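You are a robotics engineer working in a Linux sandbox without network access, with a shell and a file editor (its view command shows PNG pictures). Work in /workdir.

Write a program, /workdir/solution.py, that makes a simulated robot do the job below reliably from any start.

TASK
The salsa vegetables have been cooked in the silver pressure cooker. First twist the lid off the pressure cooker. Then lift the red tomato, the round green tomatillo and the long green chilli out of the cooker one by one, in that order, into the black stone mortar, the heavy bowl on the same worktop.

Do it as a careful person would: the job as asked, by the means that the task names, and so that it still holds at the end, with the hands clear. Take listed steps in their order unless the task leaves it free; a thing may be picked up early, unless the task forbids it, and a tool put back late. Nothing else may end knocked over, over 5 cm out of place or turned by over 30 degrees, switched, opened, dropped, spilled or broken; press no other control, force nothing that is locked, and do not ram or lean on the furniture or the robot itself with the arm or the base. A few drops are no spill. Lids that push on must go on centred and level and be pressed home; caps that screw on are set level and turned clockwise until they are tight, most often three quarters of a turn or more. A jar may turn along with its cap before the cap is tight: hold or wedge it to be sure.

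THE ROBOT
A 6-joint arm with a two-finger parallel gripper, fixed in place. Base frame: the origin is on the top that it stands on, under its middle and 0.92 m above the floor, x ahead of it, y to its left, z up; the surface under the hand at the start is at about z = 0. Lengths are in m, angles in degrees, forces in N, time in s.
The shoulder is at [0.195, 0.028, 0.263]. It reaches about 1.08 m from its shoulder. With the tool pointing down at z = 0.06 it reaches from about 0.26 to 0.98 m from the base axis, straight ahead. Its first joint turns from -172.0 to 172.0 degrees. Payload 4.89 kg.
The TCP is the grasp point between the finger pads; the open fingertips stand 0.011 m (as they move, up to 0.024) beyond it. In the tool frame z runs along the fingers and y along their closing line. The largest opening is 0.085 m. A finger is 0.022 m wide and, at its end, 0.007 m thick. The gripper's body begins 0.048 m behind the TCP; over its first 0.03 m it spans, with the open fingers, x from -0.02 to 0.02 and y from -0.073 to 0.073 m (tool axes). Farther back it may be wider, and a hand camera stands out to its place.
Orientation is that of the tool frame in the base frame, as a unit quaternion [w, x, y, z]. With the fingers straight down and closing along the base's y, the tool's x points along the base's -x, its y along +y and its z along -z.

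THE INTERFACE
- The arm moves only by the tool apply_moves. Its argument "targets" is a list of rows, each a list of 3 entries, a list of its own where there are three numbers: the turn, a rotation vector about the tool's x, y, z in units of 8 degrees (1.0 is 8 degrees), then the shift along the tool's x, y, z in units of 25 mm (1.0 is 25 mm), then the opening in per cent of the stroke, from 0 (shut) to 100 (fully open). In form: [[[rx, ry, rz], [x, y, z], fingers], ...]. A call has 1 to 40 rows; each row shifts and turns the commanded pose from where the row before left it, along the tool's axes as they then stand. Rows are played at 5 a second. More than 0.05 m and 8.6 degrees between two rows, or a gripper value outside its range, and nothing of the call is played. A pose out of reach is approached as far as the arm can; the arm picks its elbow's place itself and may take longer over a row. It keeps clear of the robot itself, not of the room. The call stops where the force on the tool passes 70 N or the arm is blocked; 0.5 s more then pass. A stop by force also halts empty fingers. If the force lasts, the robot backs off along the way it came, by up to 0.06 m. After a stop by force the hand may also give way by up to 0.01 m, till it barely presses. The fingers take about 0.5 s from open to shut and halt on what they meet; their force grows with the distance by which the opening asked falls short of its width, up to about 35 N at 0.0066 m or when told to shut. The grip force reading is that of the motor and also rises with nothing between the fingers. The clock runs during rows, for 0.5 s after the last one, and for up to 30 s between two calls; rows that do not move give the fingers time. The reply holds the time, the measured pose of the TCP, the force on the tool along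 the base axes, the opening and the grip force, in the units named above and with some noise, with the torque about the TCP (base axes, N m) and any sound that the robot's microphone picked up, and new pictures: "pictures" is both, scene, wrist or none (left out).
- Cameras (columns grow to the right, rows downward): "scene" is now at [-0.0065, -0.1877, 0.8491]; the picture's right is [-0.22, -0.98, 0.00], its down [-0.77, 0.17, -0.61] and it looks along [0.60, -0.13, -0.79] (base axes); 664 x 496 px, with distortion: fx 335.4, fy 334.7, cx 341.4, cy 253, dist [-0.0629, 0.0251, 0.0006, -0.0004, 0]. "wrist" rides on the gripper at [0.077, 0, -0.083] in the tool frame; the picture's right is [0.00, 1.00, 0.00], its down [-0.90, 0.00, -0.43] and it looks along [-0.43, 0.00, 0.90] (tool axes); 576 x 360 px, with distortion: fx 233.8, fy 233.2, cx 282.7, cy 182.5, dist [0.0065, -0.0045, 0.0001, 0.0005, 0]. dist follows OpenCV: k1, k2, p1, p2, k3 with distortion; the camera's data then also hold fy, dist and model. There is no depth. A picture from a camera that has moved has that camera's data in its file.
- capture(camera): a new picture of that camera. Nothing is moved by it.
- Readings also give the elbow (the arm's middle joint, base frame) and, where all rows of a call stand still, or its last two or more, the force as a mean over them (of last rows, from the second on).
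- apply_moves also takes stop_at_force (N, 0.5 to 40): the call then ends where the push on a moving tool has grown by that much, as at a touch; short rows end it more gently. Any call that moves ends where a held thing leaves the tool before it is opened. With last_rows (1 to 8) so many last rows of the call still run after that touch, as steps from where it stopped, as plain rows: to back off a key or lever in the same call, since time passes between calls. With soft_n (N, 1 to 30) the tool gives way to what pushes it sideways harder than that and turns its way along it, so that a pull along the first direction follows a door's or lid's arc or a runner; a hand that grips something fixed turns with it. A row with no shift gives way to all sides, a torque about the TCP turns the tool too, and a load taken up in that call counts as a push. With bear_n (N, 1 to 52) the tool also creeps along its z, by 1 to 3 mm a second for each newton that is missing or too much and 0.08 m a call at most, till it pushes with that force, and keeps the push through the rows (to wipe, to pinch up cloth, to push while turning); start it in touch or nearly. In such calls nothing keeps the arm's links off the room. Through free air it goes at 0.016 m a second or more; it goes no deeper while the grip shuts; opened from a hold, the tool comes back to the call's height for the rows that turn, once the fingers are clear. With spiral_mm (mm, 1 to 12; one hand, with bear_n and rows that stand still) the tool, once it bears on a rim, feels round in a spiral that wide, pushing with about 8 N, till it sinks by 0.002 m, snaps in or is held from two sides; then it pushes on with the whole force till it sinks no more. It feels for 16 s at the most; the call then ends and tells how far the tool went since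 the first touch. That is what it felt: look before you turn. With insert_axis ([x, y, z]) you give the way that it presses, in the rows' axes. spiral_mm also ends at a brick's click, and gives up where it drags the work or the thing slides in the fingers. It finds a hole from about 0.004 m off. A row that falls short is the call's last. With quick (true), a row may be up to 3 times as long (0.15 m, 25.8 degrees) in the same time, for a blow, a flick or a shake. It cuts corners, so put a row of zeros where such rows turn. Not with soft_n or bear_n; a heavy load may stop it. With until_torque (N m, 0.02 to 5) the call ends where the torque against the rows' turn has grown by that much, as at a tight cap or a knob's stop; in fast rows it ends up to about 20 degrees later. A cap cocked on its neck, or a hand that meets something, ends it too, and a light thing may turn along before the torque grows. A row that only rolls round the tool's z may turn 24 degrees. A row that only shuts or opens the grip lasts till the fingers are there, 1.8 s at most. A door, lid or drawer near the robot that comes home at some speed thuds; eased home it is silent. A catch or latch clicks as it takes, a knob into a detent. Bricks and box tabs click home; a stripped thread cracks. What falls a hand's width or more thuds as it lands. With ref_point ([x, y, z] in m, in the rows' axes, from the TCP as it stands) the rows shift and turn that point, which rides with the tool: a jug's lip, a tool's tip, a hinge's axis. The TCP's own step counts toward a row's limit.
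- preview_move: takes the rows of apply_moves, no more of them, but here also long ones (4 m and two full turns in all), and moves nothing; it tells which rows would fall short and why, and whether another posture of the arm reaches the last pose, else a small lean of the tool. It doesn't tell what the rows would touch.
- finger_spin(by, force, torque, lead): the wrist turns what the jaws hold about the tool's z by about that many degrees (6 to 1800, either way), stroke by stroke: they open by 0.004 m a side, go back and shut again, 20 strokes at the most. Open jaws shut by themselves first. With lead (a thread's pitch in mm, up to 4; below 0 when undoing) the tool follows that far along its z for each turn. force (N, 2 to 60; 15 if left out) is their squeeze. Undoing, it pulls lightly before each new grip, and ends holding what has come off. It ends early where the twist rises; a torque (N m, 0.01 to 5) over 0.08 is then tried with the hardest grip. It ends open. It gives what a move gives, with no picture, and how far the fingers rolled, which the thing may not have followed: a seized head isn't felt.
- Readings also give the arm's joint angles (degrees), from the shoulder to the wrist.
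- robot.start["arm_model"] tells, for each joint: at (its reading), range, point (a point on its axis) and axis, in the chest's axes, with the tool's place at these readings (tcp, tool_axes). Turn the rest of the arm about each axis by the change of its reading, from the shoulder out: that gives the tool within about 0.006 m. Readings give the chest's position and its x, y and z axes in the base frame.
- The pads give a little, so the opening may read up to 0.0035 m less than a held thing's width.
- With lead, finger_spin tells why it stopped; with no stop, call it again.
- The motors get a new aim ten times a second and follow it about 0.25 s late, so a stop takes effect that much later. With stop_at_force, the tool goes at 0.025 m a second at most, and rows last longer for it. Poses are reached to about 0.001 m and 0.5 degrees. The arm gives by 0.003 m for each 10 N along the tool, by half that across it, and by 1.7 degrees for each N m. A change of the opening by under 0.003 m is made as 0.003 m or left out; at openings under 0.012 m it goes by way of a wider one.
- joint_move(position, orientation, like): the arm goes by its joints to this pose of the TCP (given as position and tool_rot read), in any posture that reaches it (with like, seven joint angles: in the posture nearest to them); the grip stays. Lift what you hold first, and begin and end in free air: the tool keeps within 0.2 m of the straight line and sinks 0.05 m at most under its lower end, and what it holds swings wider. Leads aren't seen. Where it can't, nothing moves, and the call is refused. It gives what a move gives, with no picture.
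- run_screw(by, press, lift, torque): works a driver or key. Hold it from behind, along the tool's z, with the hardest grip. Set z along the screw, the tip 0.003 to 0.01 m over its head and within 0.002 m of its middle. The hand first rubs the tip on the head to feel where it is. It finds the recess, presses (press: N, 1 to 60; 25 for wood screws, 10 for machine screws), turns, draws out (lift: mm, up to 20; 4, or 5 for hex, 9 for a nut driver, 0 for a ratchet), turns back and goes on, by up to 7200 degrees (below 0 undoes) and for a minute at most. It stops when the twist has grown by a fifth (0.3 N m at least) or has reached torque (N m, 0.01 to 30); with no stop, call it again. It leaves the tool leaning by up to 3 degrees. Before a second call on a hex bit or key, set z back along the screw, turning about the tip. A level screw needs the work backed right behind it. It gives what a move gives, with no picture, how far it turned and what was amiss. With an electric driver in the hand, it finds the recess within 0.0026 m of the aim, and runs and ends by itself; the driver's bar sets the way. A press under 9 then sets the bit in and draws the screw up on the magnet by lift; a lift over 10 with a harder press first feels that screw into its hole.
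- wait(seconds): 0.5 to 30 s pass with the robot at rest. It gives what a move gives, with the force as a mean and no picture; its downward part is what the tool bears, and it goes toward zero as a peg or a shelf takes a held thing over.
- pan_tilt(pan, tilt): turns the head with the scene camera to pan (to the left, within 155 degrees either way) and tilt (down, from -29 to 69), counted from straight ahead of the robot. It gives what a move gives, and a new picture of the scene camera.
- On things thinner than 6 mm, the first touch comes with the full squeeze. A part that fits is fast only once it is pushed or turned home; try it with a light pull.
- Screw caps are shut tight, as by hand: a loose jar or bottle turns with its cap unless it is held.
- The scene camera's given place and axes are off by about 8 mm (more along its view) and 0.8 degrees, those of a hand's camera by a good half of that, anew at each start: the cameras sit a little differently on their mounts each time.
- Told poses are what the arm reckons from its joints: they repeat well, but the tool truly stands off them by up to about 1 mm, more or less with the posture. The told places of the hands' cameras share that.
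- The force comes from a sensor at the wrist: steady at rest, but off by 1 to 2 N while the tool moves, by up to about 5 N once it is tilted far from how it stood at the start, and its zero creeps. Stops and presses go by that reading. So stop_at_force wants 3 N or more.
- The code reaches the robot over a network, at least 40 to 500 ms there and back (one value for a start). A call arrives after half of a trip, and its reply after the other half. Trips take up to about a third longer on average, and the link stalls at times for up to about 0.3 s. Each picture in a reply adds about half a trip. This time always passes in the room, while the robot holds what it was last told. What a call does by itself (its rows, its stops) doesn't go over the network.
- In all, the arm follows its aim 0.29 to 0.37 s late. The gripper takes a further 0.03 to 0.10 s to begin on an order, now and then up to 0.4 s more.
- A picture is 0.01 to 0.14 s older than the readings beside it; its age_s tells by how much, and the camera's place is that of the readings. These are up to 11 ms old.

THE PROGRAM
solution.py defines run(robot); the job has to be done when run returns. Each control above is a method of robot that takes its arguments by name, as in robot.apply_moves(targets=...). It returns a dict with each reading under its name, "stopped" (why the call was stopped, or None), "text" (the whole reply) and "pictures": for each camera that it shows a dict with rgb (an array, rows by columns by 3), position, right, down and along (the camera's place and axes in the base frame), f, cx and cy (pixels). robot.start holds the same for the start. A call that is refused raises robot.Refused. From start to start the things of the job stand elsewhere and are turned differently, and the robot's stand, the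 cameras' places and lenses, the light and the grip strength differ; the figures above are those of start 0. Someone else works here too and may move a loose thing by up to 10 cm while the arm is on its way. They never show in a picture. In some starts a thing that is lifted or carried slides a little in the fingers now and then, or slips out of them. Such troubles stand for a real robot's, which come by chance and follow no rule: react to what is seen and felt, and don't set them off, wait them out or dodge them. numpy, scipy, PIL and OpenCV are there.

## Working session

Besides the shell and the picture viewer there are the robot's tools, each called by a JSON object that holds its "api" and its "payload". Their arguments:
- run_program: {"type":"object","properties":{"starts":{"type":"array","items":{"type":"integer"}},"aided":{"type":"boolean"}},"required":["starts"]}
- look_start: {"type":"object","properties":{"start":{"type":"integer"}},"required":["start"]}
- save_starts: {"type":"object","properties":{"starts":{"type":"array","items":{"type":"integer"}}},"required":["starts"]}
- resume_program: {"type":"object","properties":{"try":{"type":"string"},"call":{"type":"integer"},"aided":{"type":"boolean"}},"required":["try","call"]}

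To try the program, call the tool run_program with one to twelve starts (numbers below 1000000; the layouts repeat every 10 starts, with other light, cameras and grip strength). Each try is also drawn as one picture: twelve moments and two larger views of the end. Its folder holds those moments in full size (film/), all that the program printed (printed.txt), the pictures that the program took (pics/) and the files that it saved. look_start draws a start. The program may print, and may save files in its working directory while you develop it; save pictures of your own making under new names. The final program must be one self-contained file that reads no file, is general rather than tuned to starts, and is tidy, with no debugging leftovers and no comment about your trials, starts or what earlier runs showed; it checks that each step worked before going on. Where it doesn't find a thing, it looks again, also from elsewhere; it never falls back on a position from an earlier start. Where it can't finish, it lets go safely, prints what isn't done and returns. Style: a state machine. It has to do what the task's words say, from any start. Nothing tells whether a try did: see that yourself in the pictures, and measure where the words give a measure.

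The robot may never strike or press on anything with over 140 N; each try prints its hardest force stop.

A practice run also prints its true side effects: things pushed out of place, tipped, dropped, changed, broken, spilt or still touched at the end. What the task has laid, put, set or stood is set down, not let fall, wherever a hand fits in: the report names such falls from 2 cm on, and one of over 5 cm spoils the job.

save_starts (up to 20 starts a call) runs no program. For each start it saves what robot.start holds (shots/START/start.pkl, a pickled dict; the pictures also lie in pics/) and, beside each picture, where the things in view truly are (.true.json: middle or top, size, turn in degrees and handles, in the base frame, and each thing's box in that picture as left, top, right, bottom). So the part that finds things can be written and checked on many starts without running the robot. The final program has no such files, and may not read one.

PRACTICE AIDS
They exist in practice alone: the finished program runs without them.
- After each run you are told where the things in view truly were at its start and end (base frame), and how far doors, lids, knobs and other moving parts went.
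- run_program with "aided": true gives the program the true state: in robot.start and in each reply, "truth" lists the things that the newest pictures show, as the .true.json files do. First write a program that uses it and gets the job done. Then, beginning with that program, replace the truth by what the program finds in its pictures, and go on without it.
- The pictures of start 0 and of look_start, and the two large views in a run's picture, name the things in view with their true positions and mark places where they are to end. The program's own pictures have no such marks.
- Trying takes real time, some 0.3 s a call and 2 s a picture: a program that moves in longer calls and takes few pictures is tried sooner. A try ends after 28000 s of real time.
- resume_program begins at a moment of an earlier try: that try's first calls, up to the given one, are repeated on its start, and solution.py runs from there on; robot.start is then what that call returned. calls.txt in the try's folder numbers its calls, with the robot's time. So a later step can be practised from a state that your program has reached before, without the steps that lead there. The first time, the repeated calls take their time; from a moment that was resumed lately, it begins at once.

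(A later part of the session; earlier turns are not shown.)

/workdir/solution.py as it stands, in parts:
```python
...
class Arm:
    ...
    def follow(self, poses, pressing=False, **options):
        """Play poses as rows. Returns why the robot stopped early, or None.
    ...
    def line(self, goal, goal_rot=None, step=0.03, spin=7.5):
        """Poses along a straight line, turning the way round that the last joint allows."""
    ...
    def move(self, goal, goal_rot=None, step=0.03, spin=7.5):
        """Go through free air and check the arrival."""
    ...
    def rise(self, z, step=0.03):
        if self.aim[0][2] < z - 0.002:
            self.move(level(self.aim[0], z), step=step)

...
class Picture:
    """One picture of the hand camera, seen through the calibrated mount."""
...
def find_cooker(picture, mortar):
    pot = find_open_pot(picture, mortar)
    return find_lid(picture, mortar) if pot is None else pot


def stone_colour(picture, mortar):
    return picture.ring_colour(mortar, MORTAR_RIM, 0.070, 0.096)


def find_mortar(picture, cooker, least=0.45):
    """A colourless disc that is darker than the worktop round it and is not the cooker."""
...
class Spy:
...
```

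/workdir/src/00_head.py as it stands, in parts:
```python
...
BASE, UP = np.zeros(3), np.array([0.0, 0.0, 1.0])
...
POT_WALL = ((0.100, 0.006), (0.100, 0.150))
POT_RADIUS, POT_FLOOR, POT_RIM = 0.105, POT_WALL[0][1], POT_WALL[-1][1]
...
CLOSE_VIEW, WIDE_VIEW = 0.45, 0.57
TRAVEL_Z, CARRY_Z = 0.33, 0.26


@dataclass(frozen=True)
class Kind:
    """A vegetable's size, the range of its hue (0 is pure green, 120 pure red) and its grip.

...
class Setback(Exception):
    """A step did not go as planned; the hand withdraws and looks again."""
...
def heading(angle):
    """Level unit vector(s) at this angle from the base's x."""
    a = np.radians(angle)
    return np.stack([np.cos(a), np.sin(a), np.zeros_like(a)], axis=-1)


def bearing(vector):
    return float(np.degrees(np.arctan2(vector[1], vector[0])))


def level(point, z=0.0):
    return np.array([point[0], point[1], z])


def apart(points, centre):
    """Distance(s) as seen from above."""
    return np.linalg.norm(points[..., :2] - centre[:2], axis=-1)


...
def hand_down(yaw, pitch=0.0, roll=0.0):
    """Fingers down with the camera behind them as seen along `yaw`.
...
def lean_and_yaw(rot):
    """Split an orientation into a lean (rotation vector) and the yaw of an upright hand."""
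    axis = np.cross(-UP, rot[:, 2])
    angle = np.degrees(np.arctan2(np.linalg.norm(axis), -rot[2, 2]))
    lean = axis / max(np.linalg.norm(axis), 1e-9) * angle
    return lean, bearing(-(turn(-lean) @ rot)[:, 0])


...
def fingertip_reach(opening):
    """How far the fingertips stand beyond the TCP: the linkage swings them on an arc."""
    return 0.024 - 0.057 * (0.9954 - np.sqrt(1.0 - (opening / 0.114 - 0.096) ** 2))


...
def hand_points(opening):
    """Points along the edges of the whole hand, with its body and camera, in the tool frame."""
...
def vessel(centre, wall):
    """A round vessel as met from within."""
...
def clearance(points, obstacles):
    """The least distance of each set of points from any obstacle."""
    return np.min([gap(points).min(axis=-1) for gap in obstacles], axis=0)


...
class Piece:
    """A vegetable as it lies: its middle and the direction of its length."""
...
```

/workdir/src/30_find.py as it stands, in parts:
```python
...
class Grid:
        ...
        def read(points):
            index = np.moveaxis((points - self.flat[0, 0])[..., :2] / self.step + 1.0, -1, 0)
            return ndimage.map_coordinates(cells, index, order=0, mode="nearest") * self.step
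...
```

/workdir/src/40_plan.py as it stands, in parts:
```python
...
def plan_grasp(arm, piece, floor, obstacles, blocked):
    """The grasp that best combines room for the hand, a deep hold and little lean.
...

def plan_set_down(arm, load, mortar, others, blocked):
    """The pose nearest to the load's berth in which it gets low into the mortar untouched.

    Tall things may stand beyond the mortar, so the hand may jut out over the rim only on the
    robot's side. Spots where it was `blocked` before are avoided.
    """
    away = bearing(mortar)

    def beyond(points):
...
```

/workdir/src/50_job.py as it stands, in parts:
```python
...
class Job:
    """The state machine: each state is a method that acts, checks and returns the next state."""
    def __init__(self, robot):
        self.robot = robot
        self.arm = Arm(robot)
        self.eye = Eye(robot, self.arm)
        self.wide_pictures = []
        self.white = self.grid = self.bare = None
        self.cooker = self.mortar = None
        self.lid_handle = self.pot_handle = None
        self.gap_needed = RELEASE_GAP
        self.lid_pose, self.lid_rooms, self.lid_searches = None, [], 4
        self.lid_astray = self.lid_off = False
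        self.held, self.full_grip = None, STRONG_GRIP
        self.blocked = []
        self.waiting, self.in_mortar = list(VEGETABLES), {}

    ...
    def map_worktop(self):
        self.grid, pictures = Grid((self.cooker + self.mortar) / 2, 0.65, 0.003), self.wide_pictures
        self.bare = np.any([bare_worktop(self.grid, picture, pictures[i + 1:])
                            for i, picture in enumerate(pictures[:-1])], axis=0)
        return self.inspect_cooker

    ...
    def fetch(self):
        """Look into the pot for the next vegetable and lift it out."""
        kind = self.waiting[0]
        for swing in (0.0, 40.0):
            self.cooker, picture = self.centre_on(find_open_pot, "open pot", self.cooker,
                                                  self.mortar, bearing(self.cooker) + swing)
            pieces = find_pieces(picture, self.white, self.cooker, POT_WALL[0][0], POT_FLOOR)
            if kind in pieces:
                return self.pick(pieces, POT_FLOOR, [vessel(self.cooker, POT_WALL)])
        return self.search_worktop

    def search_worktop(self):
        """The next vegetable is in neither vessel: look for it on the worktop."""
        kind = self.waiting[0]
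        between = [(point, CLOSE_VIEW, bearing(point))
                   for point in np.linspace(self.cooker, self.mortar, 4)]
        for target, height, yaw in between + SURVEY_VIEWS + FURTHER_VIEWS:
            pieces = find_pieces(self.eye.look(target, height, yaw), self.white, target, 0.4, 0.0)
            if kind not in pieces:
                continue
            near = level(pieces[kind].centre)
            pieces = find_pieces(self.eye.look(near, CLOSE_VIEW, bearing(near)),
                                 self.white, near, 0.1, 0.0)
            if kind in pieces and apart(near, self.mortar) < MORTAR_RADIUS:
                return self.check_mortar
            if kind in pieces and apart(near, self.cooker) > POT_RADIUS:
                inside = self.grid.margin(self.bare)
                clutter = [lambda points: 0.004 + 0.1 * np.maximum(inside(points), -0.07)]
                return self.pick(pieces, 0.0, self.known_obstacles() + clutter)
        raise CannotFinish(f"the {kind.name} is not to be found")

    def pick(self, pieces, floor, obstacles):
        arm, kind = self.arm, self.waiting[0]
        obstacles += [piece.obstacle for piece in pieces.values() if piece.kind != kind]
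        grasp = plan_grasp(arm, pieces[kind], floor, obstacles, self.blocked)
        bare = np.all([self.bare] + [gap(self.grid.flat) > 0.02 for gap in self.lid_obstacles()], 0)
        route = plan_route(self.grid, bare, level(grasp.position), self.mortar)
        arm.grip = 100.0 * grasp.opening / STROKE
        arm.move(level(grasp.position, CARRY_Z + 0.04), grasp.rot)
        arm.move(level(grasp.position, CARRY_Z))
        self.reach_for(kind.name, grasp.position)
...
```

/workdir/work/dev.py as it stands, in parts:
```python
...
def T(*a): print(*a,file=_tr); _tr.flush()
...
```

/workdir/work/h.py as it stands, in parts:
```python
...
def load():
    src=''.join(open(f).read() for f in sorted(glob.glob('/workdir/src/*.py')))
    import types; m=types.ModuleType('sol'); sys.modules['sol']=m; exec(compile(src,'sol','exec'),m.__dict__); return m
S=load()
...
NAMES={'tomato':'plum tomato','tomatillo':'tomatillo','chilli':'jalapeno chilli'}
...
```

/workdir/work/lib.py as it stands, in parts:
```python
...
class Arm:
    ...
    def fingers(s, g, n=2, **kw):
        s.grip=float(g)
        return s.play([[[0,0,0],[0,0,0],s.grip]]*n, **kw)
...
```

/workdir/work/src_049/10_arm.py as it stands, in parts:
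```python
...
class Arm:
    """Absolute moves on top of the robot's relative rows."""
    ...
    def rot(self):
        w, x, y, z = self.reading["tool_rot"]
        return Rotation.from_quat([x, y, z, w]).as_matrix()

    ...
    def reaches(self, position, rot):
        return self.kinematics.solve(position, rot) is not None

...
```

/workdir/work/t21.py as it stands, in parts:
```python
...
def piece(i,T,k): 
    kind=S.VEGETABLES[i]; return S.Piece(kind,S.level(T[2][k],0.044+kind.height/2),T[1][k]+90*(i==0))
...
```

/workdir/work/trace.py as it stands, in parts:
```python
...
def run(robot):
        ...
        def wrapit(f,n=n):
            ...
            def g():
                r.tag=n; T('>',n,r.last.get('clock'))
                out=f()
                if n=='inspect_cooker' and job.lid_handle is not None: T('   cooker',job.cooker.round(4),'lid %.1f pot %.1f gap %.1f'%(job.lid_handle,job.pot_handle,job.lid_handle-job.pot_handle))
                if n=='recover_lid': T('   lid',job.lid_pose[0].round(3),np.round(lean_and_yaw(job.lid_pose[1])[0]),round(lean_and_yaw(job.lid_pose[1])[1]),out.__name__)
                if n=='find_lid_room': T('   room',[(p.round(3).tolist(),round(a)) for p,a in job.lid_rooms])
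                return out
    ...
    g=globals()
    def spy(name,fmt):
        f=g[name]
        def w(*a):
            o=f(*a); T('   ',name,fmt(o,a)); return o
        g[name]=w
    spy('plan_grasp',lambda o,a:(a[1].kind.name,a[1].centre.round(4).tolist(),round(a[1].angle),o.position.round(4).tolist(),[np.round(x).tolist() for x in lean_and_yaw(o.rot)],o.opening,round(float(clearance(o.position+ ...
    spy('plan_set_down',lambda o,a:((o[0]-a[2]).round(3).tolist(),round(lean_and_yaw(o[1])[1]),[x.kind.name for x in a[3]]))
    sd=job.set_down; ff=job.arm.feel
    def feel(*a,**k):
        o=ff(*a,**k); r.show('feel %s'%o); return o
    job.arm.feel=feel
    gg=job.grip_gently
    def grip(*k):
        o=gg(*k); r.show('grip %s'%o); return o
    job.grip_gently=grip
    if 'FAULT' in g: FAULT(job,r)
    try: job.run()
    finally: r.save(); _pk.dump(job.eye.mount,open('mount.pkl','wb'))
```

```bash
cd /workdir; cat work/tags.py; sed -n 118,170p runs/055_start8/trace.txt | cut -c1-200; python - <<'E'
import sys; sys.path.insert(0,'work')
from h import *
log=pickle.load(open('runs/055_start8/log.pkl','rb'))
ims=[]
for l in log:
    if l['tag']=='fetch':
        print(l['clock'],[(t['name'],t.get('centre'),t.get('yaw')) for t in l['truth'] if t['name'] in NAMES.values() or 'pot' in t['name'] or 'cooker' in t['name']])
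        ims.append(l['pictures']['wrist']['rgb'][40:300,150:420])
ims=ims[:6]
im=np.vstack([np.hstack(ims[:3]),np.hstack(ims[3:6])])
cv2.imwrite('work/o.png',cv2.resize(im[...,::-1],None,fx=1.7,fy=1.7))
E
```

```text
import sys,pickle,cv2,numpy as np
out,cols,sc,tags=sys.argv[1],int(sys.argv[2]),float(sys.argv[3]),sys.argv[4].split(',')
ims=[]
for d in sys.argv[5:]:
    for l in pickle.load(open(d+'/log.pkl','rb')):
        if l.get('tag') in tags:
            im=cv2.resize(l['pictures']['wrist']['rgb'],None,fx=sc,fy=sc,interpolation=cv2.INTER_AREA).copy()
            cv2.putText(im,d[5:]+' '+l['tag'],(3,12),0,0.4,(255,255,0),1); ims.append(im)
while len(ims)%cols: ims.append(0*ims[0])
cv2.imwrite(out,np.vstack([np.hstack(ims[i:i+cols]) for i in range(0,len(ims),cols)])[:,:,::-1])
     #95 apply rows 8 g 85.0  224.4 [0.8456, 0.1728, 0.3531] [0.1, -1.1, 0.1] 0.085 0.0  
> fetch 224.4
     #97 apply rows 26 g 85.0  231.4 [0.565, -0.5119, 0.3515] [0.6, -0.1, -0.9] 0.085 0.1  
     #98 apply rows 2 g 85.0  232.8 [0.5609, -0.5101, 0.3528] [1.0, -0.7, -1.2] 0.085 0.0  
    plan_grasp ('tomato', [0.465, -0.5195, 0.029], 129, [0.4656, -0.5188, 0.0301], [[-30.0, 27.0, 0.0], 41.0], 0.085, 0.0008)
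     #100 apply rows 18 g 85.0  238.5 [0.4658, -0.5186, 0.2997] [0.3, -1.1, -0.5] 0.085 0.0  
     #101 apply rows 3 g 85.0  240.0 [0.4657, -0.5187, 0.259] [0.2, -0.5, 0.6] 0.085 0.1  
     #102 apply rows 40 g 85.0 {'stop_at_force': 6.0} 249.2 [0.4664, -0.5178, 0.0608] [2.8, -0.1, 1.1] 0.085 0.2  
     #103 apply rows 4 g 85.0 {'stop_at_force': 6.0} 250.7 [0.4667, -0.5179, 0.0563] [1.5, 0.0, 0.3] 0.085 0.6 stopped in row 3: the force on the tool chang 
   feel True 250.7 [0.4667, -0.5179, 0.0563] [1.5, 0.0, 0.3] 0.085 0.6
> withdraw 250.7
     #104 apply rows 15 g 85.0  254.6 [0.4655, -0.5177, 0.2591] [0.4, -1.6, -0.5] 0.085 0.0  
> check_mortar 254.6
     #105 apply rows 4 g 85.0  256.4 [0.4657, -0.517, 0.3293] [0.7, -1.3, -0.4] 0.085 0.0  
     #106 apply rows 27 g 85.0  262.7 [0.8419, 0.1344, 0.3542] [0.2, -1.4, 0.2] 0.085 0.1  
     #107 apply rows 2 g 85.0  264.1 [0.8419, 0.1339, 0.3584] [0.5, -0.4, -0.2] 0.085 0.0  
     #109 apply rows 8 g 85.0  267.3 [0.844, 0.1722, 0.353] [0.1, -0.7, 0.5] 0.085 0.1  
> fetch 267.3
     #111 apply rows 26 g 85.0  274.1 [0.5591, -0.5105, 0.3511] [0.8, -0.7, -0.9] 0.085 0.1  
     #112 apply rows 2 g 85.0  275.4 [0.5614, -0.5103, 0.3534] [0.6, -0.6, -0.7] 0.085 0.0  
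    plan_grasp ('tomato', [0.4685, -0.524, 0.029], 132, [0.4695, -0.5225, 0.0311], [[-34.0, 23.0, 0.0], -134.0], 0.085, 0.0008)
     #114 apply rows 20 g 85.0  281.3 [0.47, -0.5227, 0.2999] [0.6, -0.9, -0.2] 0.085 0.2  
     #115 apply rows 3 g 85.0  282.9 [0.4696, -0.5226, 0.2605] [0.2, -1.2, 0.4] 0.085 0.1  
     #116 apply rows 40 g 85.0 {'stop_at_force': 6.0} 291.8 [0.4703, -0.5205, 0.063] [2.7, 1.0, 2.2] 0.085 0.1  
     #117 apply rows 4 g 85.0 {'stop_at_force': 6.0} 293.6 [0.4701, -0.522, 0.0497] [3.5, -0.9, 0.3] 0.085 0.0 stopped in row 4: the force on the tool chang 
   feel True 293.6 [0.4701, -0.522, 0.0497] [3.5, -0.9, 0.3] 0.085 0.0
> withdraw 293.6
     #118 apply rows 16 g 85.0  297.8 [0.4698, -0.5239, 0.2615] [0.4, -0.4, -0.6] 0.085 0.0  
     #119 apply rows 2 g 85.0  299.1 [0.4701, -0.522, 0.2607] [0.1, -0.8, 0.0] 0.085 0.1  
> check_mortar 299.1
     #120 apply rows 4 g 85.0  300.9 [0.4701, -0.5221, 0.33] [0.3, -0.6, -0.5] 0.085 0.2  
     #121 apply rows 27 g 85.0  307.3 [0.8413, 0.1339, 0.3599] [0.5, -1.0, -0.3] 0.085 0.1  
     #123 apply rows 8 g 85.0  310.6 [0.8444, 0.1716, 0.3544] [0.3, -0.8, -0.2] 0.085 0.0  
> fetch 310.6
     #125 apply rows 26 g 85.0  317.4 [0.5579, -0.5106, 0.3525] [0.0, -0.6, -0.5] 0.085 0.2  
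     #126 apply rows 2 g 85.0  318.7 [0.5611, -0.5109, 0.3526] [0.1, -0.3, -0.5] 0.085 0.0  
    plan_grasp ('tomato', [0.467, -0.5265, 0.029], 135, [0.4675, -0.5259, 0.0302], [[-23.0, 19.0, 0.0], -135.0], 0.085, -0.0009)
     #128 apply rows 18 g 85.0  324.1 [0.4676, -0.5263, 0.3007] [0.5, -1.2, 0.2] 0.085 0.0  
     #129 apply rows 3 g 85.0  325.7 [0.4674, -0.5263, 0.2603] [0.7, -0.7, 0.2] 0.085 0.0  
     #130 apply rows 40 g 85.0 {'stop_at_force': 6.0} 333.4 [0.469, -0.5266, 0.1004] [0.3, 0.4, -0.7] 0.085 0.0 stopped in row 35: the force on the tool chan 
   feel True 333.4 [0.469, -0.5266, 0.1004] [0.3, 0.4, -0.7] 0.085 0.0
> withdraw 333.4
     #131 apply rows 12 g 85.0  336.8 [0.4677, -0.5265, 0.2597] [0.1, -0.7, -1.0] 0.085 0.0  
> check_mortar 336.8
     #132 apply rows 4 g 85.0  338.6 [0.4676, -0.5267, 0.3294] [0.3, -1.2, -0.2] 0.085 0.0  
     #133 apply rows 27 g 85.0  345.0 [0.8422, 0.1336, 0.3561] [0.3, -0.2, 0.3] 0.085 0.0  
     #134 apply rows 2 g 85.0  346.4 [0.8423, 0.1344, 0.358] [0.2, -1.0, -0.3] 0.085 0.0  
     #136 apply rows 8 g 85.0  349.7 [0.8445, 0.1728, 0.3532] [0.7, -1.2, -0.1] 0.085 0.1  
> fetch 349.7
     #138 apply rows 26 g 85.0  356.5 [0.5569, -0.5127, 0.3517] [0.4, -0.5, -0.7] 0.085 0.2  
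    plan_grasp ('tomato', [0.4674, -0.5273, 0.029], 132, [0.4684, -0.5258, 0.0311], [[-34.0, 23.0, 0.0], 46.0], 0.085, 0.0015)
     #140 apply rows 19 g 85.0  362.2 [0.468, -0.5253, 0.2991] [0.1, -1.0, -0.1] 0.085 0.0  
     #141 apply rows 3 g 85.0  363.7 [0.4682, -0.5255, 0.2591] [0.5, -0.8, 0.2] 0.085 0.1  
173.6 [('pressure cooker', [0.568, -0.527, 0.075], 44.0), ('plum tomato', [0.485, -0.44, 0.029], 44.0), ('tomatillo', [0.52, -0.476, 0.026], 44.0), ('jalapeno chilli', [0.549, -0.506, 0.019], 44.0), ('pressure cooker lid', [0.677, -0.242, 0.028], 74.0)]
232.8 [('pressure cooker', [0.568, -0.527, 0.075], 44.0), ('plum tomato', [0.466, -0.518, 0.03], -42.0), ('tomatillo', [0.566, -0.478, 0.027], 39.0), ('jalapeno chilli', [0.571, -0.529, 0.019], 30.0), ('pressure cooker lid', [0.677, -0.242, 0.028], 74.0)]
275.4 [('pressure cooker', [0.568, -0.527, 0.075], 44.0), ('plum tomato', [0.47, -0.523, 0.029], -46.0), ('tomatillo', [0.565, -0.478, 0.027], 39.0), ('jalapeno chilli', [0.571, -0.529, 0.019], 30.0), ('pressure cooker lid', [0.677, -0.242, 0.028], 74.0)]
318.7 [('pressure cooker', [0.567, -0.528, 0.075], 45.0), ('plum tomato', [0.469, -0.526, 0.029], -45.0), ('tomatillo', [0.547, -0.482, 0.026], 33.0), ('jalapeno chilli', [0.569, -0.53, 0.019], 31.0), ('pressure cooker lid', [0.677, -0.242, 0.028], 74.0)]
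356.5 [('pressure cooker', [0.567, -0.528, 0.075], 45.0), ('plum tomato', [0.468, -0.526, 0.029], -45.0), ('tomatillo', [0.547, -0.482, 0.026], 33.0), ('jalapeno chilli', [0.569, -0.53, 0.019], 31.0), ('pressure cooker lid', [0.677, -0.242, 0.028], 74.0)]
401.2 [('pressure cooker', [0.567, -0.529, 0.075], 46.0), ('plum tomato', [0.469, -0.528, 0.029], -44.0), ('tomatillo', [0.546, -0.483, 0.026], 34.0), ('jalapeno chilli', [0.569, -0.531, 0.019], 32.0), ('pressure cooker lid', [0.677, -0.242, 0.028], 74.0)]
441.5 [('pressure cooker', [0.566, -0.529, 0.075], 46.0), ('plum tomato', [0.469, -0.529, 0.029], -43.0), ('tomatillo', [0.546, -0.484, 0.026], 34.0), ('jalapeno chilli', [0.569, -0.531, 0.019], 32.0)]
479.7 [('pressure cooker', [0.566, -0.529, 0.075], 46.0), ('plum tomato', [0.469, -0.529, 0.029], -42.0), ('tomatillo', [0.546, -0.484, 0.026], 34.0), ('jalapeno chilli', [0.569, -0.531, 0.019], 32.0)]
513.4 [('pressure cooker', [0.566, -0.529, 0.075], 46.0), ('plum tomato', [0.469, -0.529, 0.029], -41.0), ('tomatillo', [0.546, -0.484, 0.026], 34.0), ('jalapeno chilli', [0.569, -0.531, 0.019], 32.0)]
552.7 [('pressure cooker', [0.566, -0.53, 0.075], 46.0), ('plum tomato', [0.47, -0.531, 0.029], -39.0), ('tomatillo', [0.546, -0.484, 0.026], 34.0), ('jalapeno chilli', [0.569, -0.532, 0.019], 32.0)]
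586.2 [('pressure cooker', [0.566, -0.53, 0.075], 46.0), ('plum tomato', [0.47, -0.531, 0.029], -39.0), ('tomatillo', [0.546, -0.484, 0.026], 34.0), ('jalapeno chilli', [0.569, -0.532, 0.019], 32.0)]
623.5 [('pressure cooker', [0.566, -0.53, 0.075], 46.0), ('plum tomato', [0.47, -0.531, 0.029], -38.0), ('tomatillo', [0.546, -0.484, 0.026], 34.0), ('jalapeno chilli', [0.569, -0.532, 0.019], 32.0)]
661.1 [('pressure cooker', [0.566, -0.53, 0.075], 46.0), ('plum tomato', [0.47, -0.531, 0.029], -38.0), ('tomatillo', [0.546, -0.484, 0.026], 34.0), ('jalapeno chilli', [0.569, -0.532, 0.019], 32.0)]
698.5 [('pressure cooker', [0.566, -0.53, 0.075], 46.0), ('plum tomato', [0.471, -0.532, 0.029], -36.0), ('tomatillo', [0.545, -0.484, 0.026], 34.0), ('jalapeno chilli', [0.568, -0.532, 0.019], 32.0)]
```

View /workdir/work/o.png

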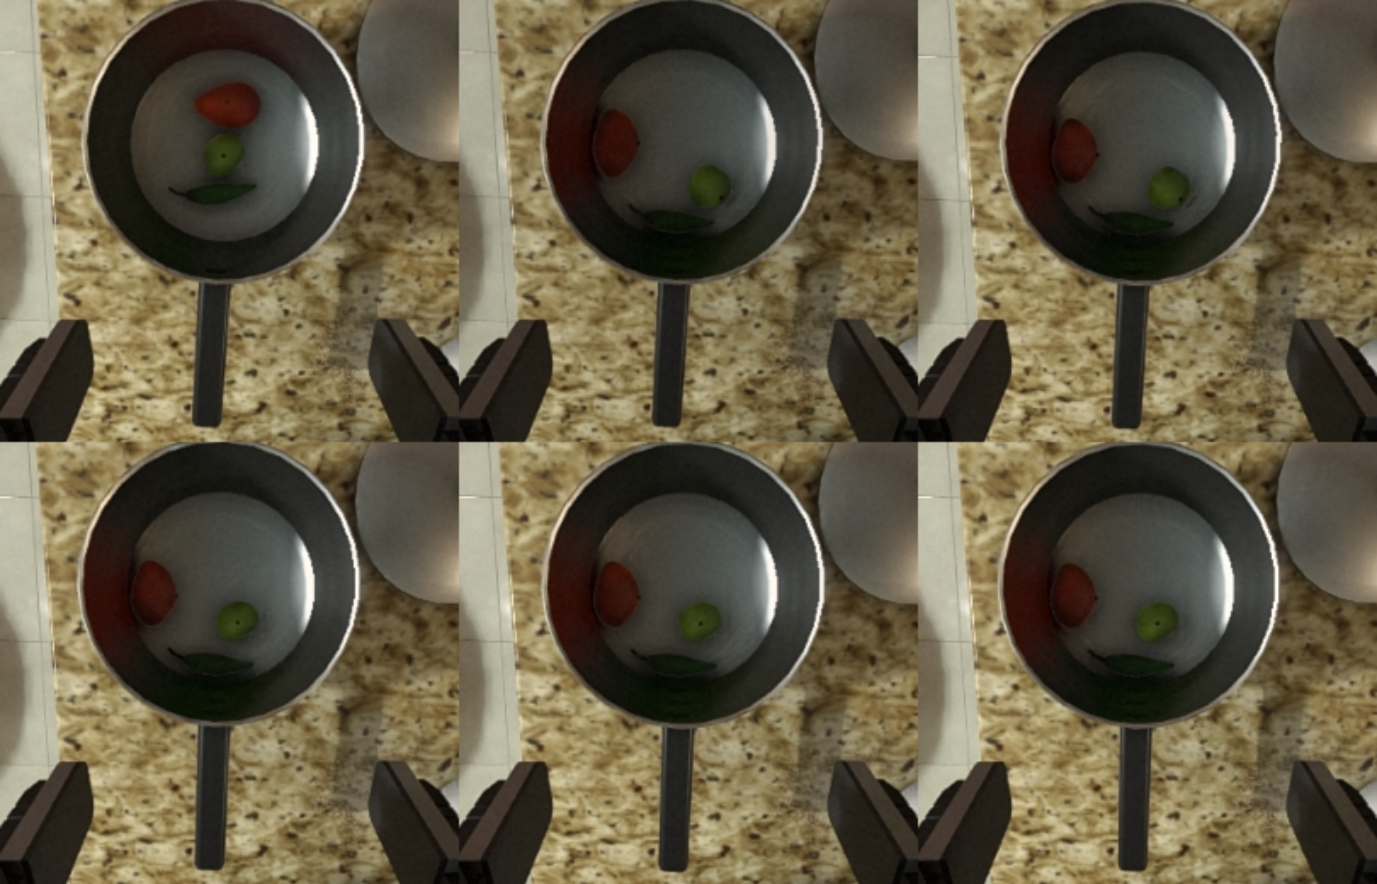

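```bash
cd /workdir; sed -i "s/if n=='recover_lid': T/if n=='recover_lid' and job.lid_pose is not None: T/" work/trace.py
cp -r src work/src_055
cat > work/t24.py <<'E'
import sys; sys.path.insert(0,'work')
from h import *
class R: start=pickle.load(open(glob.glob('shots/*/start.pkl')[0],'rb'))
arm=S.Arm(R)
pot=np.array([0.49,-0.44,0]); ob=[S.vessel(pot,S.POT_WALL)]
for kind in S.VEGETABLES:
  for phi in ([0,20,45,90] if kind.length!=kind.width else [0]):
    out=[]
    t=time.time()
    for b in (0,70,140,210,280):
        for r in np.arange(0.09,0.03,-0.0005):
            c=pot+r*S.heading(b)+(0.006+kind.height/2)*S.UP
            h=(kind.length-kind.width)/2
            if max(S.apart(c+s*h*S.heading(b+90+phi),pot) for s in (-1,1))+kind.width/2<0.0995: break
        p=S.Piece(kind,c,b+90+phi)
        try:
            g=S.plan_grasp(arm,p,0.006,list(ob),[])
            room=S.clearance(g.position+S.hand_points(g.opening)@g.rot.T,ob)
            rel=g.rot.T@(c-g.position)
            out.append('%5.1f(o%2.0f l%2.0f x%3.0f y%3.0f d%2.0f)'%(room*1e3,g.opening*1e3,np.degrees(np.arccos(-g.rot[2,2])),rel[0]*1e3,rel[1]*1e3,1e3*(S.fingertip_reach(g.span)-rel[2])))
        except S.Setback: out.append('none')
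    print(kind.name,phi,round(r,3),*out,'%.1fs'%((time.time()-t)/5))
E
python work/t24.py
```

```text
tomato 0 0.074  -1.7(o85 l35 x -0 y -0 d14)  -1.7(o85 l35 x  0 y -0 d14)  -1.7(o85 l35 x -0 y -0 d14)  -1.7(o85 l35 x -0 y -0 d14)  -1.7(o85 l35 x  0 y -0 d14) 0.1s
tomato 20 0.07   5.6(o85 l44 x  0 y  0 d 5)   5.6(o85 l44 x  0 y -0 d 5)   5.6(o85 l44 x -0 y -0 d 5)   5.6(o85 l44 x  0 y  0 d 5)   5.6(o85 l44 x  0 y -0 d 5) 0.1s
tomato 45 0.066   7.0(o74 l38 x -0 y  0 d11)   7.0(o74 l38 x -0 y -0 d11)   7.5(o74 l42 x -0 y  0 d11)   7.0(o74 l38 x -0 y  0 d11)   7.0(o74 l38 x  0 y -0 d11) 0.1s
tomato 90 0.063   8.2(o65 l20 x  0 y  0 d14)   7.9(o65 l20 x  0 y  0 d14)   7.9(o65 l20 x -0 y  0 d14)   7.9(o65 l20 x -0 y -0 d14)   7.9(o65 l20 x -0 y -0 d14) 0.1s
tomatillo 0 0.076   6.6(o63 l44 x -0 y  0 d 6)   6.1(o63 l44 x -0 y -0 d 6)   6.1(o63 l44 x  0 y -0 d 6)   6.1(o63 l44 x -0 y -0 d 6)   6.6(o63 l44 x -0 y  0 d 6) 0.2s
chilli 0 0.083 none none none none none 0.1s
chilli 20 0.074   7.1(o46 l44 x -0 y -0 d-3)   7.1(o46 l44 x -0 y -0 d-3)   7.1(o46 l44 x  0 y -0 d-3)   7.1(o46 l44 x -0 y  0 d-3)   7.1(o46 l44 x  0 y -0 d-3) 0.1s
chilli 45 0.066   7.0(o42 l23 x  0 y -0 d 5)   7.0(o42 l23 x -0 y  0 d 5)   7.0(o42 l23 x  0 y  0 d 5)   7.0(o42 l23 x  0 y  0 d 5)   7.0(o42 l23 x -0 y  0 d 5) 0.1s
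chilli 90 0.06  10.9(o38 l15 x  0 y  0 d 9)  10.4(o38 l15 x -0 y  0 d 9)  10.9(o38 l15 x -0 y  0 d 9)  10.4(o38 l15 x -0 y -0 d 9)  10.9(o38 l15 x  0 y  0 d 9) 0.1s
```

```bash
cd /workdir; ls work | tr '\n' ' '; echo; tail -30 runs/053_start9/solution.py; ls shots
```

```text
cal.py callno.py dev.py e1.py e10.py e11.py e12.py e13.py e14.py e15.py e16.py e2.py e3.py e4.py e5.py e6.py e7.py e8.py e9.py exp_grip.py exp_lid.py exp_look.py fault.py g.png g.py g1.png g2.png g3.png g4.png grid.py h.py lib.py m1.png m2.png m3.png mont.py o.png ov.py ov2.py peaks.pkl plan_tmp.py sol_dev_025.py src_025 src_048 src_049 src_055 t1.py t10.py t11.py t12.py t13.py t2.py t20.py t21.py t22.py t23.py t24.py t3.py t4.py t5.py t6.py t7.py t9.py tags.py trace.py 
    def note(s,rep):
        if 'position' in rep: s.last=rep
        for t in rep.get('truth') or []: s.truth[t['name']]=t
        if rep.get('pictures') and 'wrist' in rep['pictures']:
            s.log.append(dict(s.last,pictures=rep['pictures'],truth=rep.get('truth'),tag=s.tag))
        return rep
    def __getattr__(s,n):
        f=getattr(s.r,n)
        def g(**k):
            rep=s.note(f(**k)); s.n+=1
            if n!='capture':
                rows=k.get('targets')
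                T('     #%d %s'%(s.n,n[:5]),'rows %d g %.1f'%(len(rows),rows[-1][2]*0.85) if rows else '',{a:b for a,b in k.items() if a!='targets'} or '',
                  *[rep.get(x) for x in ('clock','position','ft_force','width','grip_force')],(rep.get('stopped') or '')[:45],rep.get('sound') or rep.get('sounds') or '')
            return rep
        return g
    def show(s,tag=''):
        l=s.last; T('  ',tag,*[l.get(k) for k in ('clock','position','ft_force','width','grip_force')])
    def save(s): _pk.dump(s.log,open('log.pkl','wb'))


def run(robot):
    r=Spy(robot); job=Job(r); r.tag='survey'
    job.arm.rise(0.43)
    pics=[job.eye.look(*v) for v in SURVEY_VIEWS]
    job.eye.mount=calibrate(pics); r.tag='fallen'
    cooker=np.array([0.484,-0.44,0]); d=90.
    for sw in (-45,0,45):
        job.eye.look(cooker+0.13*heading(d),CLOSE_VIEW,d+180+sw,0.15)
    r.save(); _pk.dump(job.eye.mount,open('mount.pkl','wb'))
0
1
10
11
12
13
14
15
16
17
18
19
2
3
4
5
6
7
8
9
```

```bash
cd /workdir; python - <<'E'
import re
p='src/40_plan.py'; s=open(p).read()
s=s.replace('''def plan_set_down(''','''def plan_drag(arm, piece, cooker):
    """The most upright pose with the shut fingertips on top of a piece by the pot's wall.

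    Returns it with the shift that draws the piece inwards, or None if the hand does not fit.
    """
    outwards, hand = bearing(piece.centre - cooker), hand_points(0.0)
    top = level(piece.centre, POT_FLOOR + piece.kind.height) + 0.003 * heading(outwards)
    shift = -0.035 * heading(outwards)
    for pitch in range(10, 41, 3):
        for side in (1.0, -1.0):
            rot = hand_down(outwards + 90.0 + 90.0 * side, side * pitch)
            position = top - rot @ [-0.011 * side, 0.0, fingertip_reach(0.0)]
            points = position + np.vstack([hand @ rot.T, hand @ rot.T + shift])
            if (clearance(points, [vessel(cooker, POT_WALL)]) > 0.003
                    and all(arm.reaches(level(position, z), rot) for z in (position[2], CARRY_Z))):
                return position, rot, shift
    return None


def plan_set_down(''')
open(p,'w').write(s)
E
cat > work/t25.py <<'E'
import sys; sys.path.insert(0,'work')
from h import *
class R: start=pickle.load(open(glob.glob('shots/*/start.pkl')[0],'rb'))
arm=S.Arm(R)
pot=np.array([0.49,-0.44,0]); ob=[S.vessel(pot,S.POT_WALL)]
for kind,rs in zip(S.VEGETABLES,((0.065,0.076),(0.065,0.078),(0.065,0.075,0.085))):
  for r in rs:
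    out=[]
    for b in range(0,360,45):
        c=pot+r*S.heading(b)+(0.006+kind.height/2)*S.UP
        o=S.plan_drag(arm,S.Piece(kind,c,b+90),pot)
        if o is None: out.append('none'); continue
        pos,rot,sh=o; pts=pos+S.hand_points(0.)@rot.T; low=pts[np.argsort(pts[:,2])[:4]].mean(0)
        out.append('%2.0f %s r%.0f z%.0f|'%(np.degrees(np.arccos(-rot[2,2])),'w' if rot[:,0]@S.heading(b)>0 else 'i',1e3*S.apart(low,pot),1e3*low[2]))
    print(kind.name,r,*out)
E
python work/t25.py
```

```text
tomato 0.065 16 w r68 z52| 16 w r68 z52| 16 w r68 z52| 16 w r68 z52| 16 w r68 z52| 16 w r68 z52| 16 w r68 z52| 16 w r68 z52|
tomato 0.076 37 w r79 z52| 37 w r79 z52| 37 w r79 z52| 37 w r79 z52| 37 w r79 z52| 37 w r79 z52| 37 w r79 z52| 37 w r79 z52|
tomatillo 0.065 16 w r68 z46| 16 w r68 z46| 16 w r68 z46| 16 w r68 z46| 16 w r68 z46| 16 w r68 z46| 16 w r68 z46| 16 w r68 z46|
tomatillo 0.078 none none none none none none none none
chilli 0.065 16 w r68 z31| 16 w r68 z31| 16 w r68 z31| 16 w r68 z31| 16 w r68 z31| 16 w r68 z31| 16 w r68 z31| 16 w r68 z31|
chilli 0.075 34 w r78 z31| 34 w r78 z31| 34 w r78 z31| 34 w r78 z31| 34 w r78 z31| 34 w r78 z31| 34 w r78 z31| 34 w r78 z31|
chilli 0.085 none none none none none none none none
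```

```bash
cd /workdir; python - <<'E'
p='src/40_plan.py'; s=open(p).read()
a=s.index('def plan_drag'); b=s.index('def plan_set_down(')
s=s[:a]+'''def plan_drag(arm, piece, cooker):
    """The most upright pose with the shut fingertips on top of a piece by the pot's wall."""
    outwards, hand = bearing(piece.centre - cooker), hand_points(0.0)
    radius = min(apart(piece.centre, cooker), POT_WALL[0][0] - 0.016)
    top = cooker + radius * heading(outwards) + (POT_FLOOR + piece.kind.height) * UP
    for pitch in range(10, 41, 3):
        for rot in (hand_down(outwards + 180.0, pitch), hand_down(outwards, -pitch)):
            position = top - fingertip_reach(0.0) * rot[:, 2]
            sweep = np.vstack([position + hand @ rot.T - way * heading(outwards)
                               for way in (0.0, DRAG_LENGTH)])
            if (clearance(sweep, [vessel(cooker, POT_WALL)]) > 0.003
                    and all(arm.reaches(level(position, z), rot) for z in (position[2], CARRY_Z))):
                return position, rot
    raise Setback(f"there is no room to reach the {piece.kind.name}")


'''+s[b:]
open(p,'w').write(s)
p='src/00_head.py'; s=open(p).read()
s=s.replace('''TRAVEL_Z, CARRY_Z = 0.33, 0.26
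''','''TRAVEL_Z, CARRY_Z = 0.33, 0.26

# How far from the pot's middle a vegetable is still easy to grip, and how far the fingertips
# go to draw it in from further out.
EASY_RADIUS, DRAG_LENGTH = 0.064, 0.036
''')
open(p,'w').write(s)
p='src/50_job.py'; s=open(p).read()
s=s.replace('''            if kind in pieces:
                return self.pick(pieces, POT_FLOOR, [vessel(self.cooker, POT_WALL)])
        return self.search_worktop
''','''            if kind not in pieces:
                continue
            if apart(pieces[kind].centre, self.cooker) > EASY_RADIUS and self.drags[kind] < 3:
                return self.draw_inwards(pieces[kind])
            return self.pick(pieces, POT_FLOOR, [vessel(self.cooker, POT_WALL)])
        return self.search_worktop

    def draw_inwards(self, piece):
        """Roll a vegetable away from the pot's wall under the tips of the shut fingers."""
        arm = self.arm
        self.drags[piece.kind] += 1
        position, rot = plan_drag(arm, piece, self.cooker)
        arm.grip = 0.0
        arm.move(level(position, CARRY_Z + 0.04), rot)
        if (arm.feel(position + 0.012 * UP, 6.0, step=0.005)
                or not arm.feel(position - 0.010 * UP, 3.0, step=0.001)):
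            raise Setback(f"the fingertips did not land on the {piece.kind.name}")
        inwards = DRAG_LENGTH * heading(bearing(self.cooker - position))
        arm.follow(arm.line(arm.aim[0] + inwards, step=0.0015), bear_n=3.0)
        arm.rise(CARRY_Z, step=0.015)
        return self.fetch
''')
s=s.replace("self.blocked = []\n","self.blocked, self.drags = [], Counter()\n")
open(p,'w').write(s)
p='work/t25.py'; s=open(p).read()
s=s.replace("o=S.plan_drag(arm,S.Piece(kind,c,b+90),pot)\n        if o is None: out.append('none'); continue","try: o=S.plan_drag(arm,S.Piece(kind,c,b+90),pot)\n        except S.Setback: out.append('none'); continue").replace("pos,rot,sh=o","pos,rot=o")
open(p,'w').write(s)
E
python work/t25.py
cat > work/resume.py <<'E'

def RESUME(job,r):
    d='/workdir/runs/'+FROM
    job.eye.mount=_pk.load(open(d+'/mount.pkl','rb'))
    class A:
        def __init__(s,l):
            w,x,y,z=l['tool_rot']; s.position=np.array(l['position']); s.rot=Rotation.from_quat([x,y,z,w]).as_matrix(); s.width=l['width']
    job.wide_pictures=[Picture(l['pictures']['wrist'],A(l),job.eye.mount) for l in _pk.load(open(d+'/log.pkl','rb')) if l['tag']=='survey']
    for picture in job.wide_pictures:
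        mortar=find_mortar(picture,None)
        if mortar is not None:
            stone=stone_colour(picture,mortar); job.mortar,job.white=mortar,stone-stone.mean()
    for picture in job.wide_pictures:
        if job.cooker is None: job.cooker=find_cooker(picture,job.mortar)
    job.map_worktop(); job.lid_off=True
    for k,v in SET.items(): setattr(job,k,v)
    job.survey=getattr(job,STATE)
E
python - <<'E'
p='/workdir/work/trace.py'; s=open(p).read()
s=s.replace("r=Spy(robot); job=Job(r)","r=Spy(robot)\n    if 'RESUME' in globals(): r.start['arm_model']=_pk.load(open('/workdir/shots/%d/start.pkl'%(int(FROM.split('start')[1])%20),'rb'))['arm_model']\n    job=Job(r)")
s=s.replace("    if 'FAULT' in g:","    if 'RESUME' in g: RESUME(job,r)\n    if 'FAULT' in g:")
s=s.replace("    sd=job.set_down;","    spy('plan_drag',lambda o,a:(a[1].kind.name,a[1].centre.round(4).tolist(),round(a[1].angle),round(float(apart(a[1].centre,a[2])),4),o[0].round(4).tolist(),[np.round(x).tolist() for x in lean_and_yaw(o[1])]))\n    sd=job.set_down;")
open(p,'w').write(s)
E
grep -n "grip\b" runs/055_start8/trace.txt | head -3; sed -n 85,96p runs/055_start8/trace.txt | cut -c1-200
./mk.sh; (cat work/resume.py; echo "FROM='055_start8'; STATE='fetch'; SET={}") >> solution.py
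```

```text
tomato 0.065 10 w r54 z50| 10 w r54 z50| 10 w r54 z50| 10 w r54 z50| 10 w r54 z50| 10 w r54 z50| 10 w r54 z50| 10 w r54 z50|
tomato 0.076 13 w r65 z50| 13 w r65 z50| 13 w r65 z50| 13 w r65 z50| 13 w r65 z50| 13 w r65 z50| 13 w r65 z50| 13 w r65 z50|
tomatillo 0.065 10 w r54 z44| 10 w r54 z44| 10 w r54 z44| 10 w r54 z44| 10 w r54 z44| 10 w r54 z44| 10 w r54 z44| 10 w r54 z44|
tomatillo 0.078 16 w r67 z43| 16 w r67 z43| 16 w r67 z43| 16 w r67 z43| 16 w r67 z43| 16 w r67 z43| 16 w r67 z43| 16 w r67 z43|
chilli 0.065 19 w r55 z27| 19 w r55 z27| 19 w r55 z27| 19 w r55 z27| 19 w r55 z27| 19 w r55 z27| 19 w r55 z27| 19 w r55 z27|
chilli 0.075 22 w r65 z27| 22 w r65 z27| 22 w r65 z27| 22 w r65 z27| 22 w r65 z27| 22 w r65 z27| 22 w r65 z27| 22 w r65 z27|
chilli 0.085 19 i r74 z27| 19 i r74 z27| 19 i r74 z27| 19 i r74 z27| 19 i r74 z27| 19 i r74 z27| 19 i r74 z27| 19 i r74 z27|
104:   grip None 196.7 [0.4861, -0.44, 0.0316] [0.6, -0.6, 2.1] 0.0686 4.6
     #69 apply rows 21 g 0.0 {'stop_at_force': 8.0} 161.0 [0.6099, -0.223, 0.057] [-0.3, -0.9, -4.1] 0.0281 29.1 stopped in row 18: the force on the tool chan 
   feel True 161.0 [0.6099, -0.223, 0.057] [-0.3, -0.9, -4.1] 0.0281 29.1
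     #70 apply rows 2 g 38.1  162.6 [0.6103, -0.2232, 0.0567] [-0.2, -0.8, 0.8] 0.0382 0.1  
     #71 apply rows 8 g 38.1  165.2 [0.6099, -0.223, 0.1067] [0.0, -0.5, 0.0] 0.0382 0.0  
> inspect_cooker 165.2
     #72 apply rows 9 g 38.1  167.9 [0.6102, -0.2226, 0.3301] [0.6, -0.2, -0.1] 0.0382 0.1  
     #73 apply rows 11 g 85.0  171.1 [0.5718, -0.4947, 0.3526] [0.2, -0.8, 0.3] 0.085 0.0  
   cooker [ 0.5176 -0.4709  0.    ] lid -0.8 pot -46.0 gap 45.2
> fetch 171.1
     #75 apply rows 5 g 85.0  173.6 [0.5621, -0.5095, 0.3527] [0.4, -0.2, -0.5] 0.085 0.0  
    plan_grasp ('tomato', [0.4863, -0.4399, 0.029], 48, [0.4864, -0.4401, 0.0304], [[9.0, 5.0, -0.0], 138.0], 0.085, 0.0087)
     #77 apply rows 26 g 85.0  180.6 [0.4877, -0.4408, 0.2997] [0.6, -1.0, 0.3] 0.085 0.0  
```

{"api": "resume_program", "payload": {"try": "055_start8", "call": 96, "aided": true}}

```text
start 8: the program ran to its end; ended at 750 s after 166 calls; force stops 0; side effects: none; picture: runs/056_start8/film.png
truly, at the start (base frame, m): pressure cooker middle [0.569, -0.527, 0.075], turned 45.0 degrees; lava stone mortar middle [0.806, 0.127, 0.05], turned 45.0 degrees; stone pestle middle [0.665, 0.17, 0.052], turned 45.0 degrees
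truly, at the end (base frame, m): pressure cooker middle [0.568, -0.529, 0.075], turned 45.0 degrees; plum tomato middle [0.467, -0.525, 0.029], turned -41.0 degrees; lava stone mortar middle [0.806, 0.127, 0.05], turned 45.0 degrees; tomatillo middle [0.547, -0.484, 0.026], turned 33.0 degrees; jalapeno chilli middle [0.571, -0.531, 0.019], turned 31.0 degrees; tortilla press lid middle [0.921, -0.026, 0.143], turned to 112.0 degrees (shut 0.0, open 112.0); stone pestle middle [0.665, 0.17, 0.052], turned 45.0 degrees; serrano chilli middle [0.977, 0.155, 0.008], turned 61.0 degrees; serrano chilli middle [1.0, 0.131, 0.008], turned 53.0 degrees; clay casserole middle [0.725, 0.357, 0.022], turned 135.0 degrees; tongs middle [0.777, -0.091, 0.015], turned 135.0 degrees
truly, parts that move: tortilla press lid turns from 0 (shut) to 112 (open) degrees: 112 at the start, 112 to 112 on the way, 112 at the end
Setback in 'fetch': the hand met something on its way to the tomato.
Setback in 'fetch': the hand met something on its way to the tomato.
Setback in 'fetch': the hand met something on its way to the tomato.
Setback in 'fetch': the hand met something on its way to the tomato.
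Setback in 'fetch': the hand met something on its way to the tomato.
Setback in 'fetch': the hand met something on its way to the tomato.
Setback in 'fetch': the hand met something on its way to the tomato.
Setback in 'fetch': the hand met something on its way to the tomato.
Setback in 'fetch': the hand met something on its way to the tomato.
Setback in 'fetch': the hand met something on its way to the tomato.
Setback in 'fetch': the hand met something on its way to the tomato.
Stopped, because the step 'fetch' keeps failing. Not done: put the tomato into the mortar, put the tomatillo into the mortar, put the chilli into the mortar.
```

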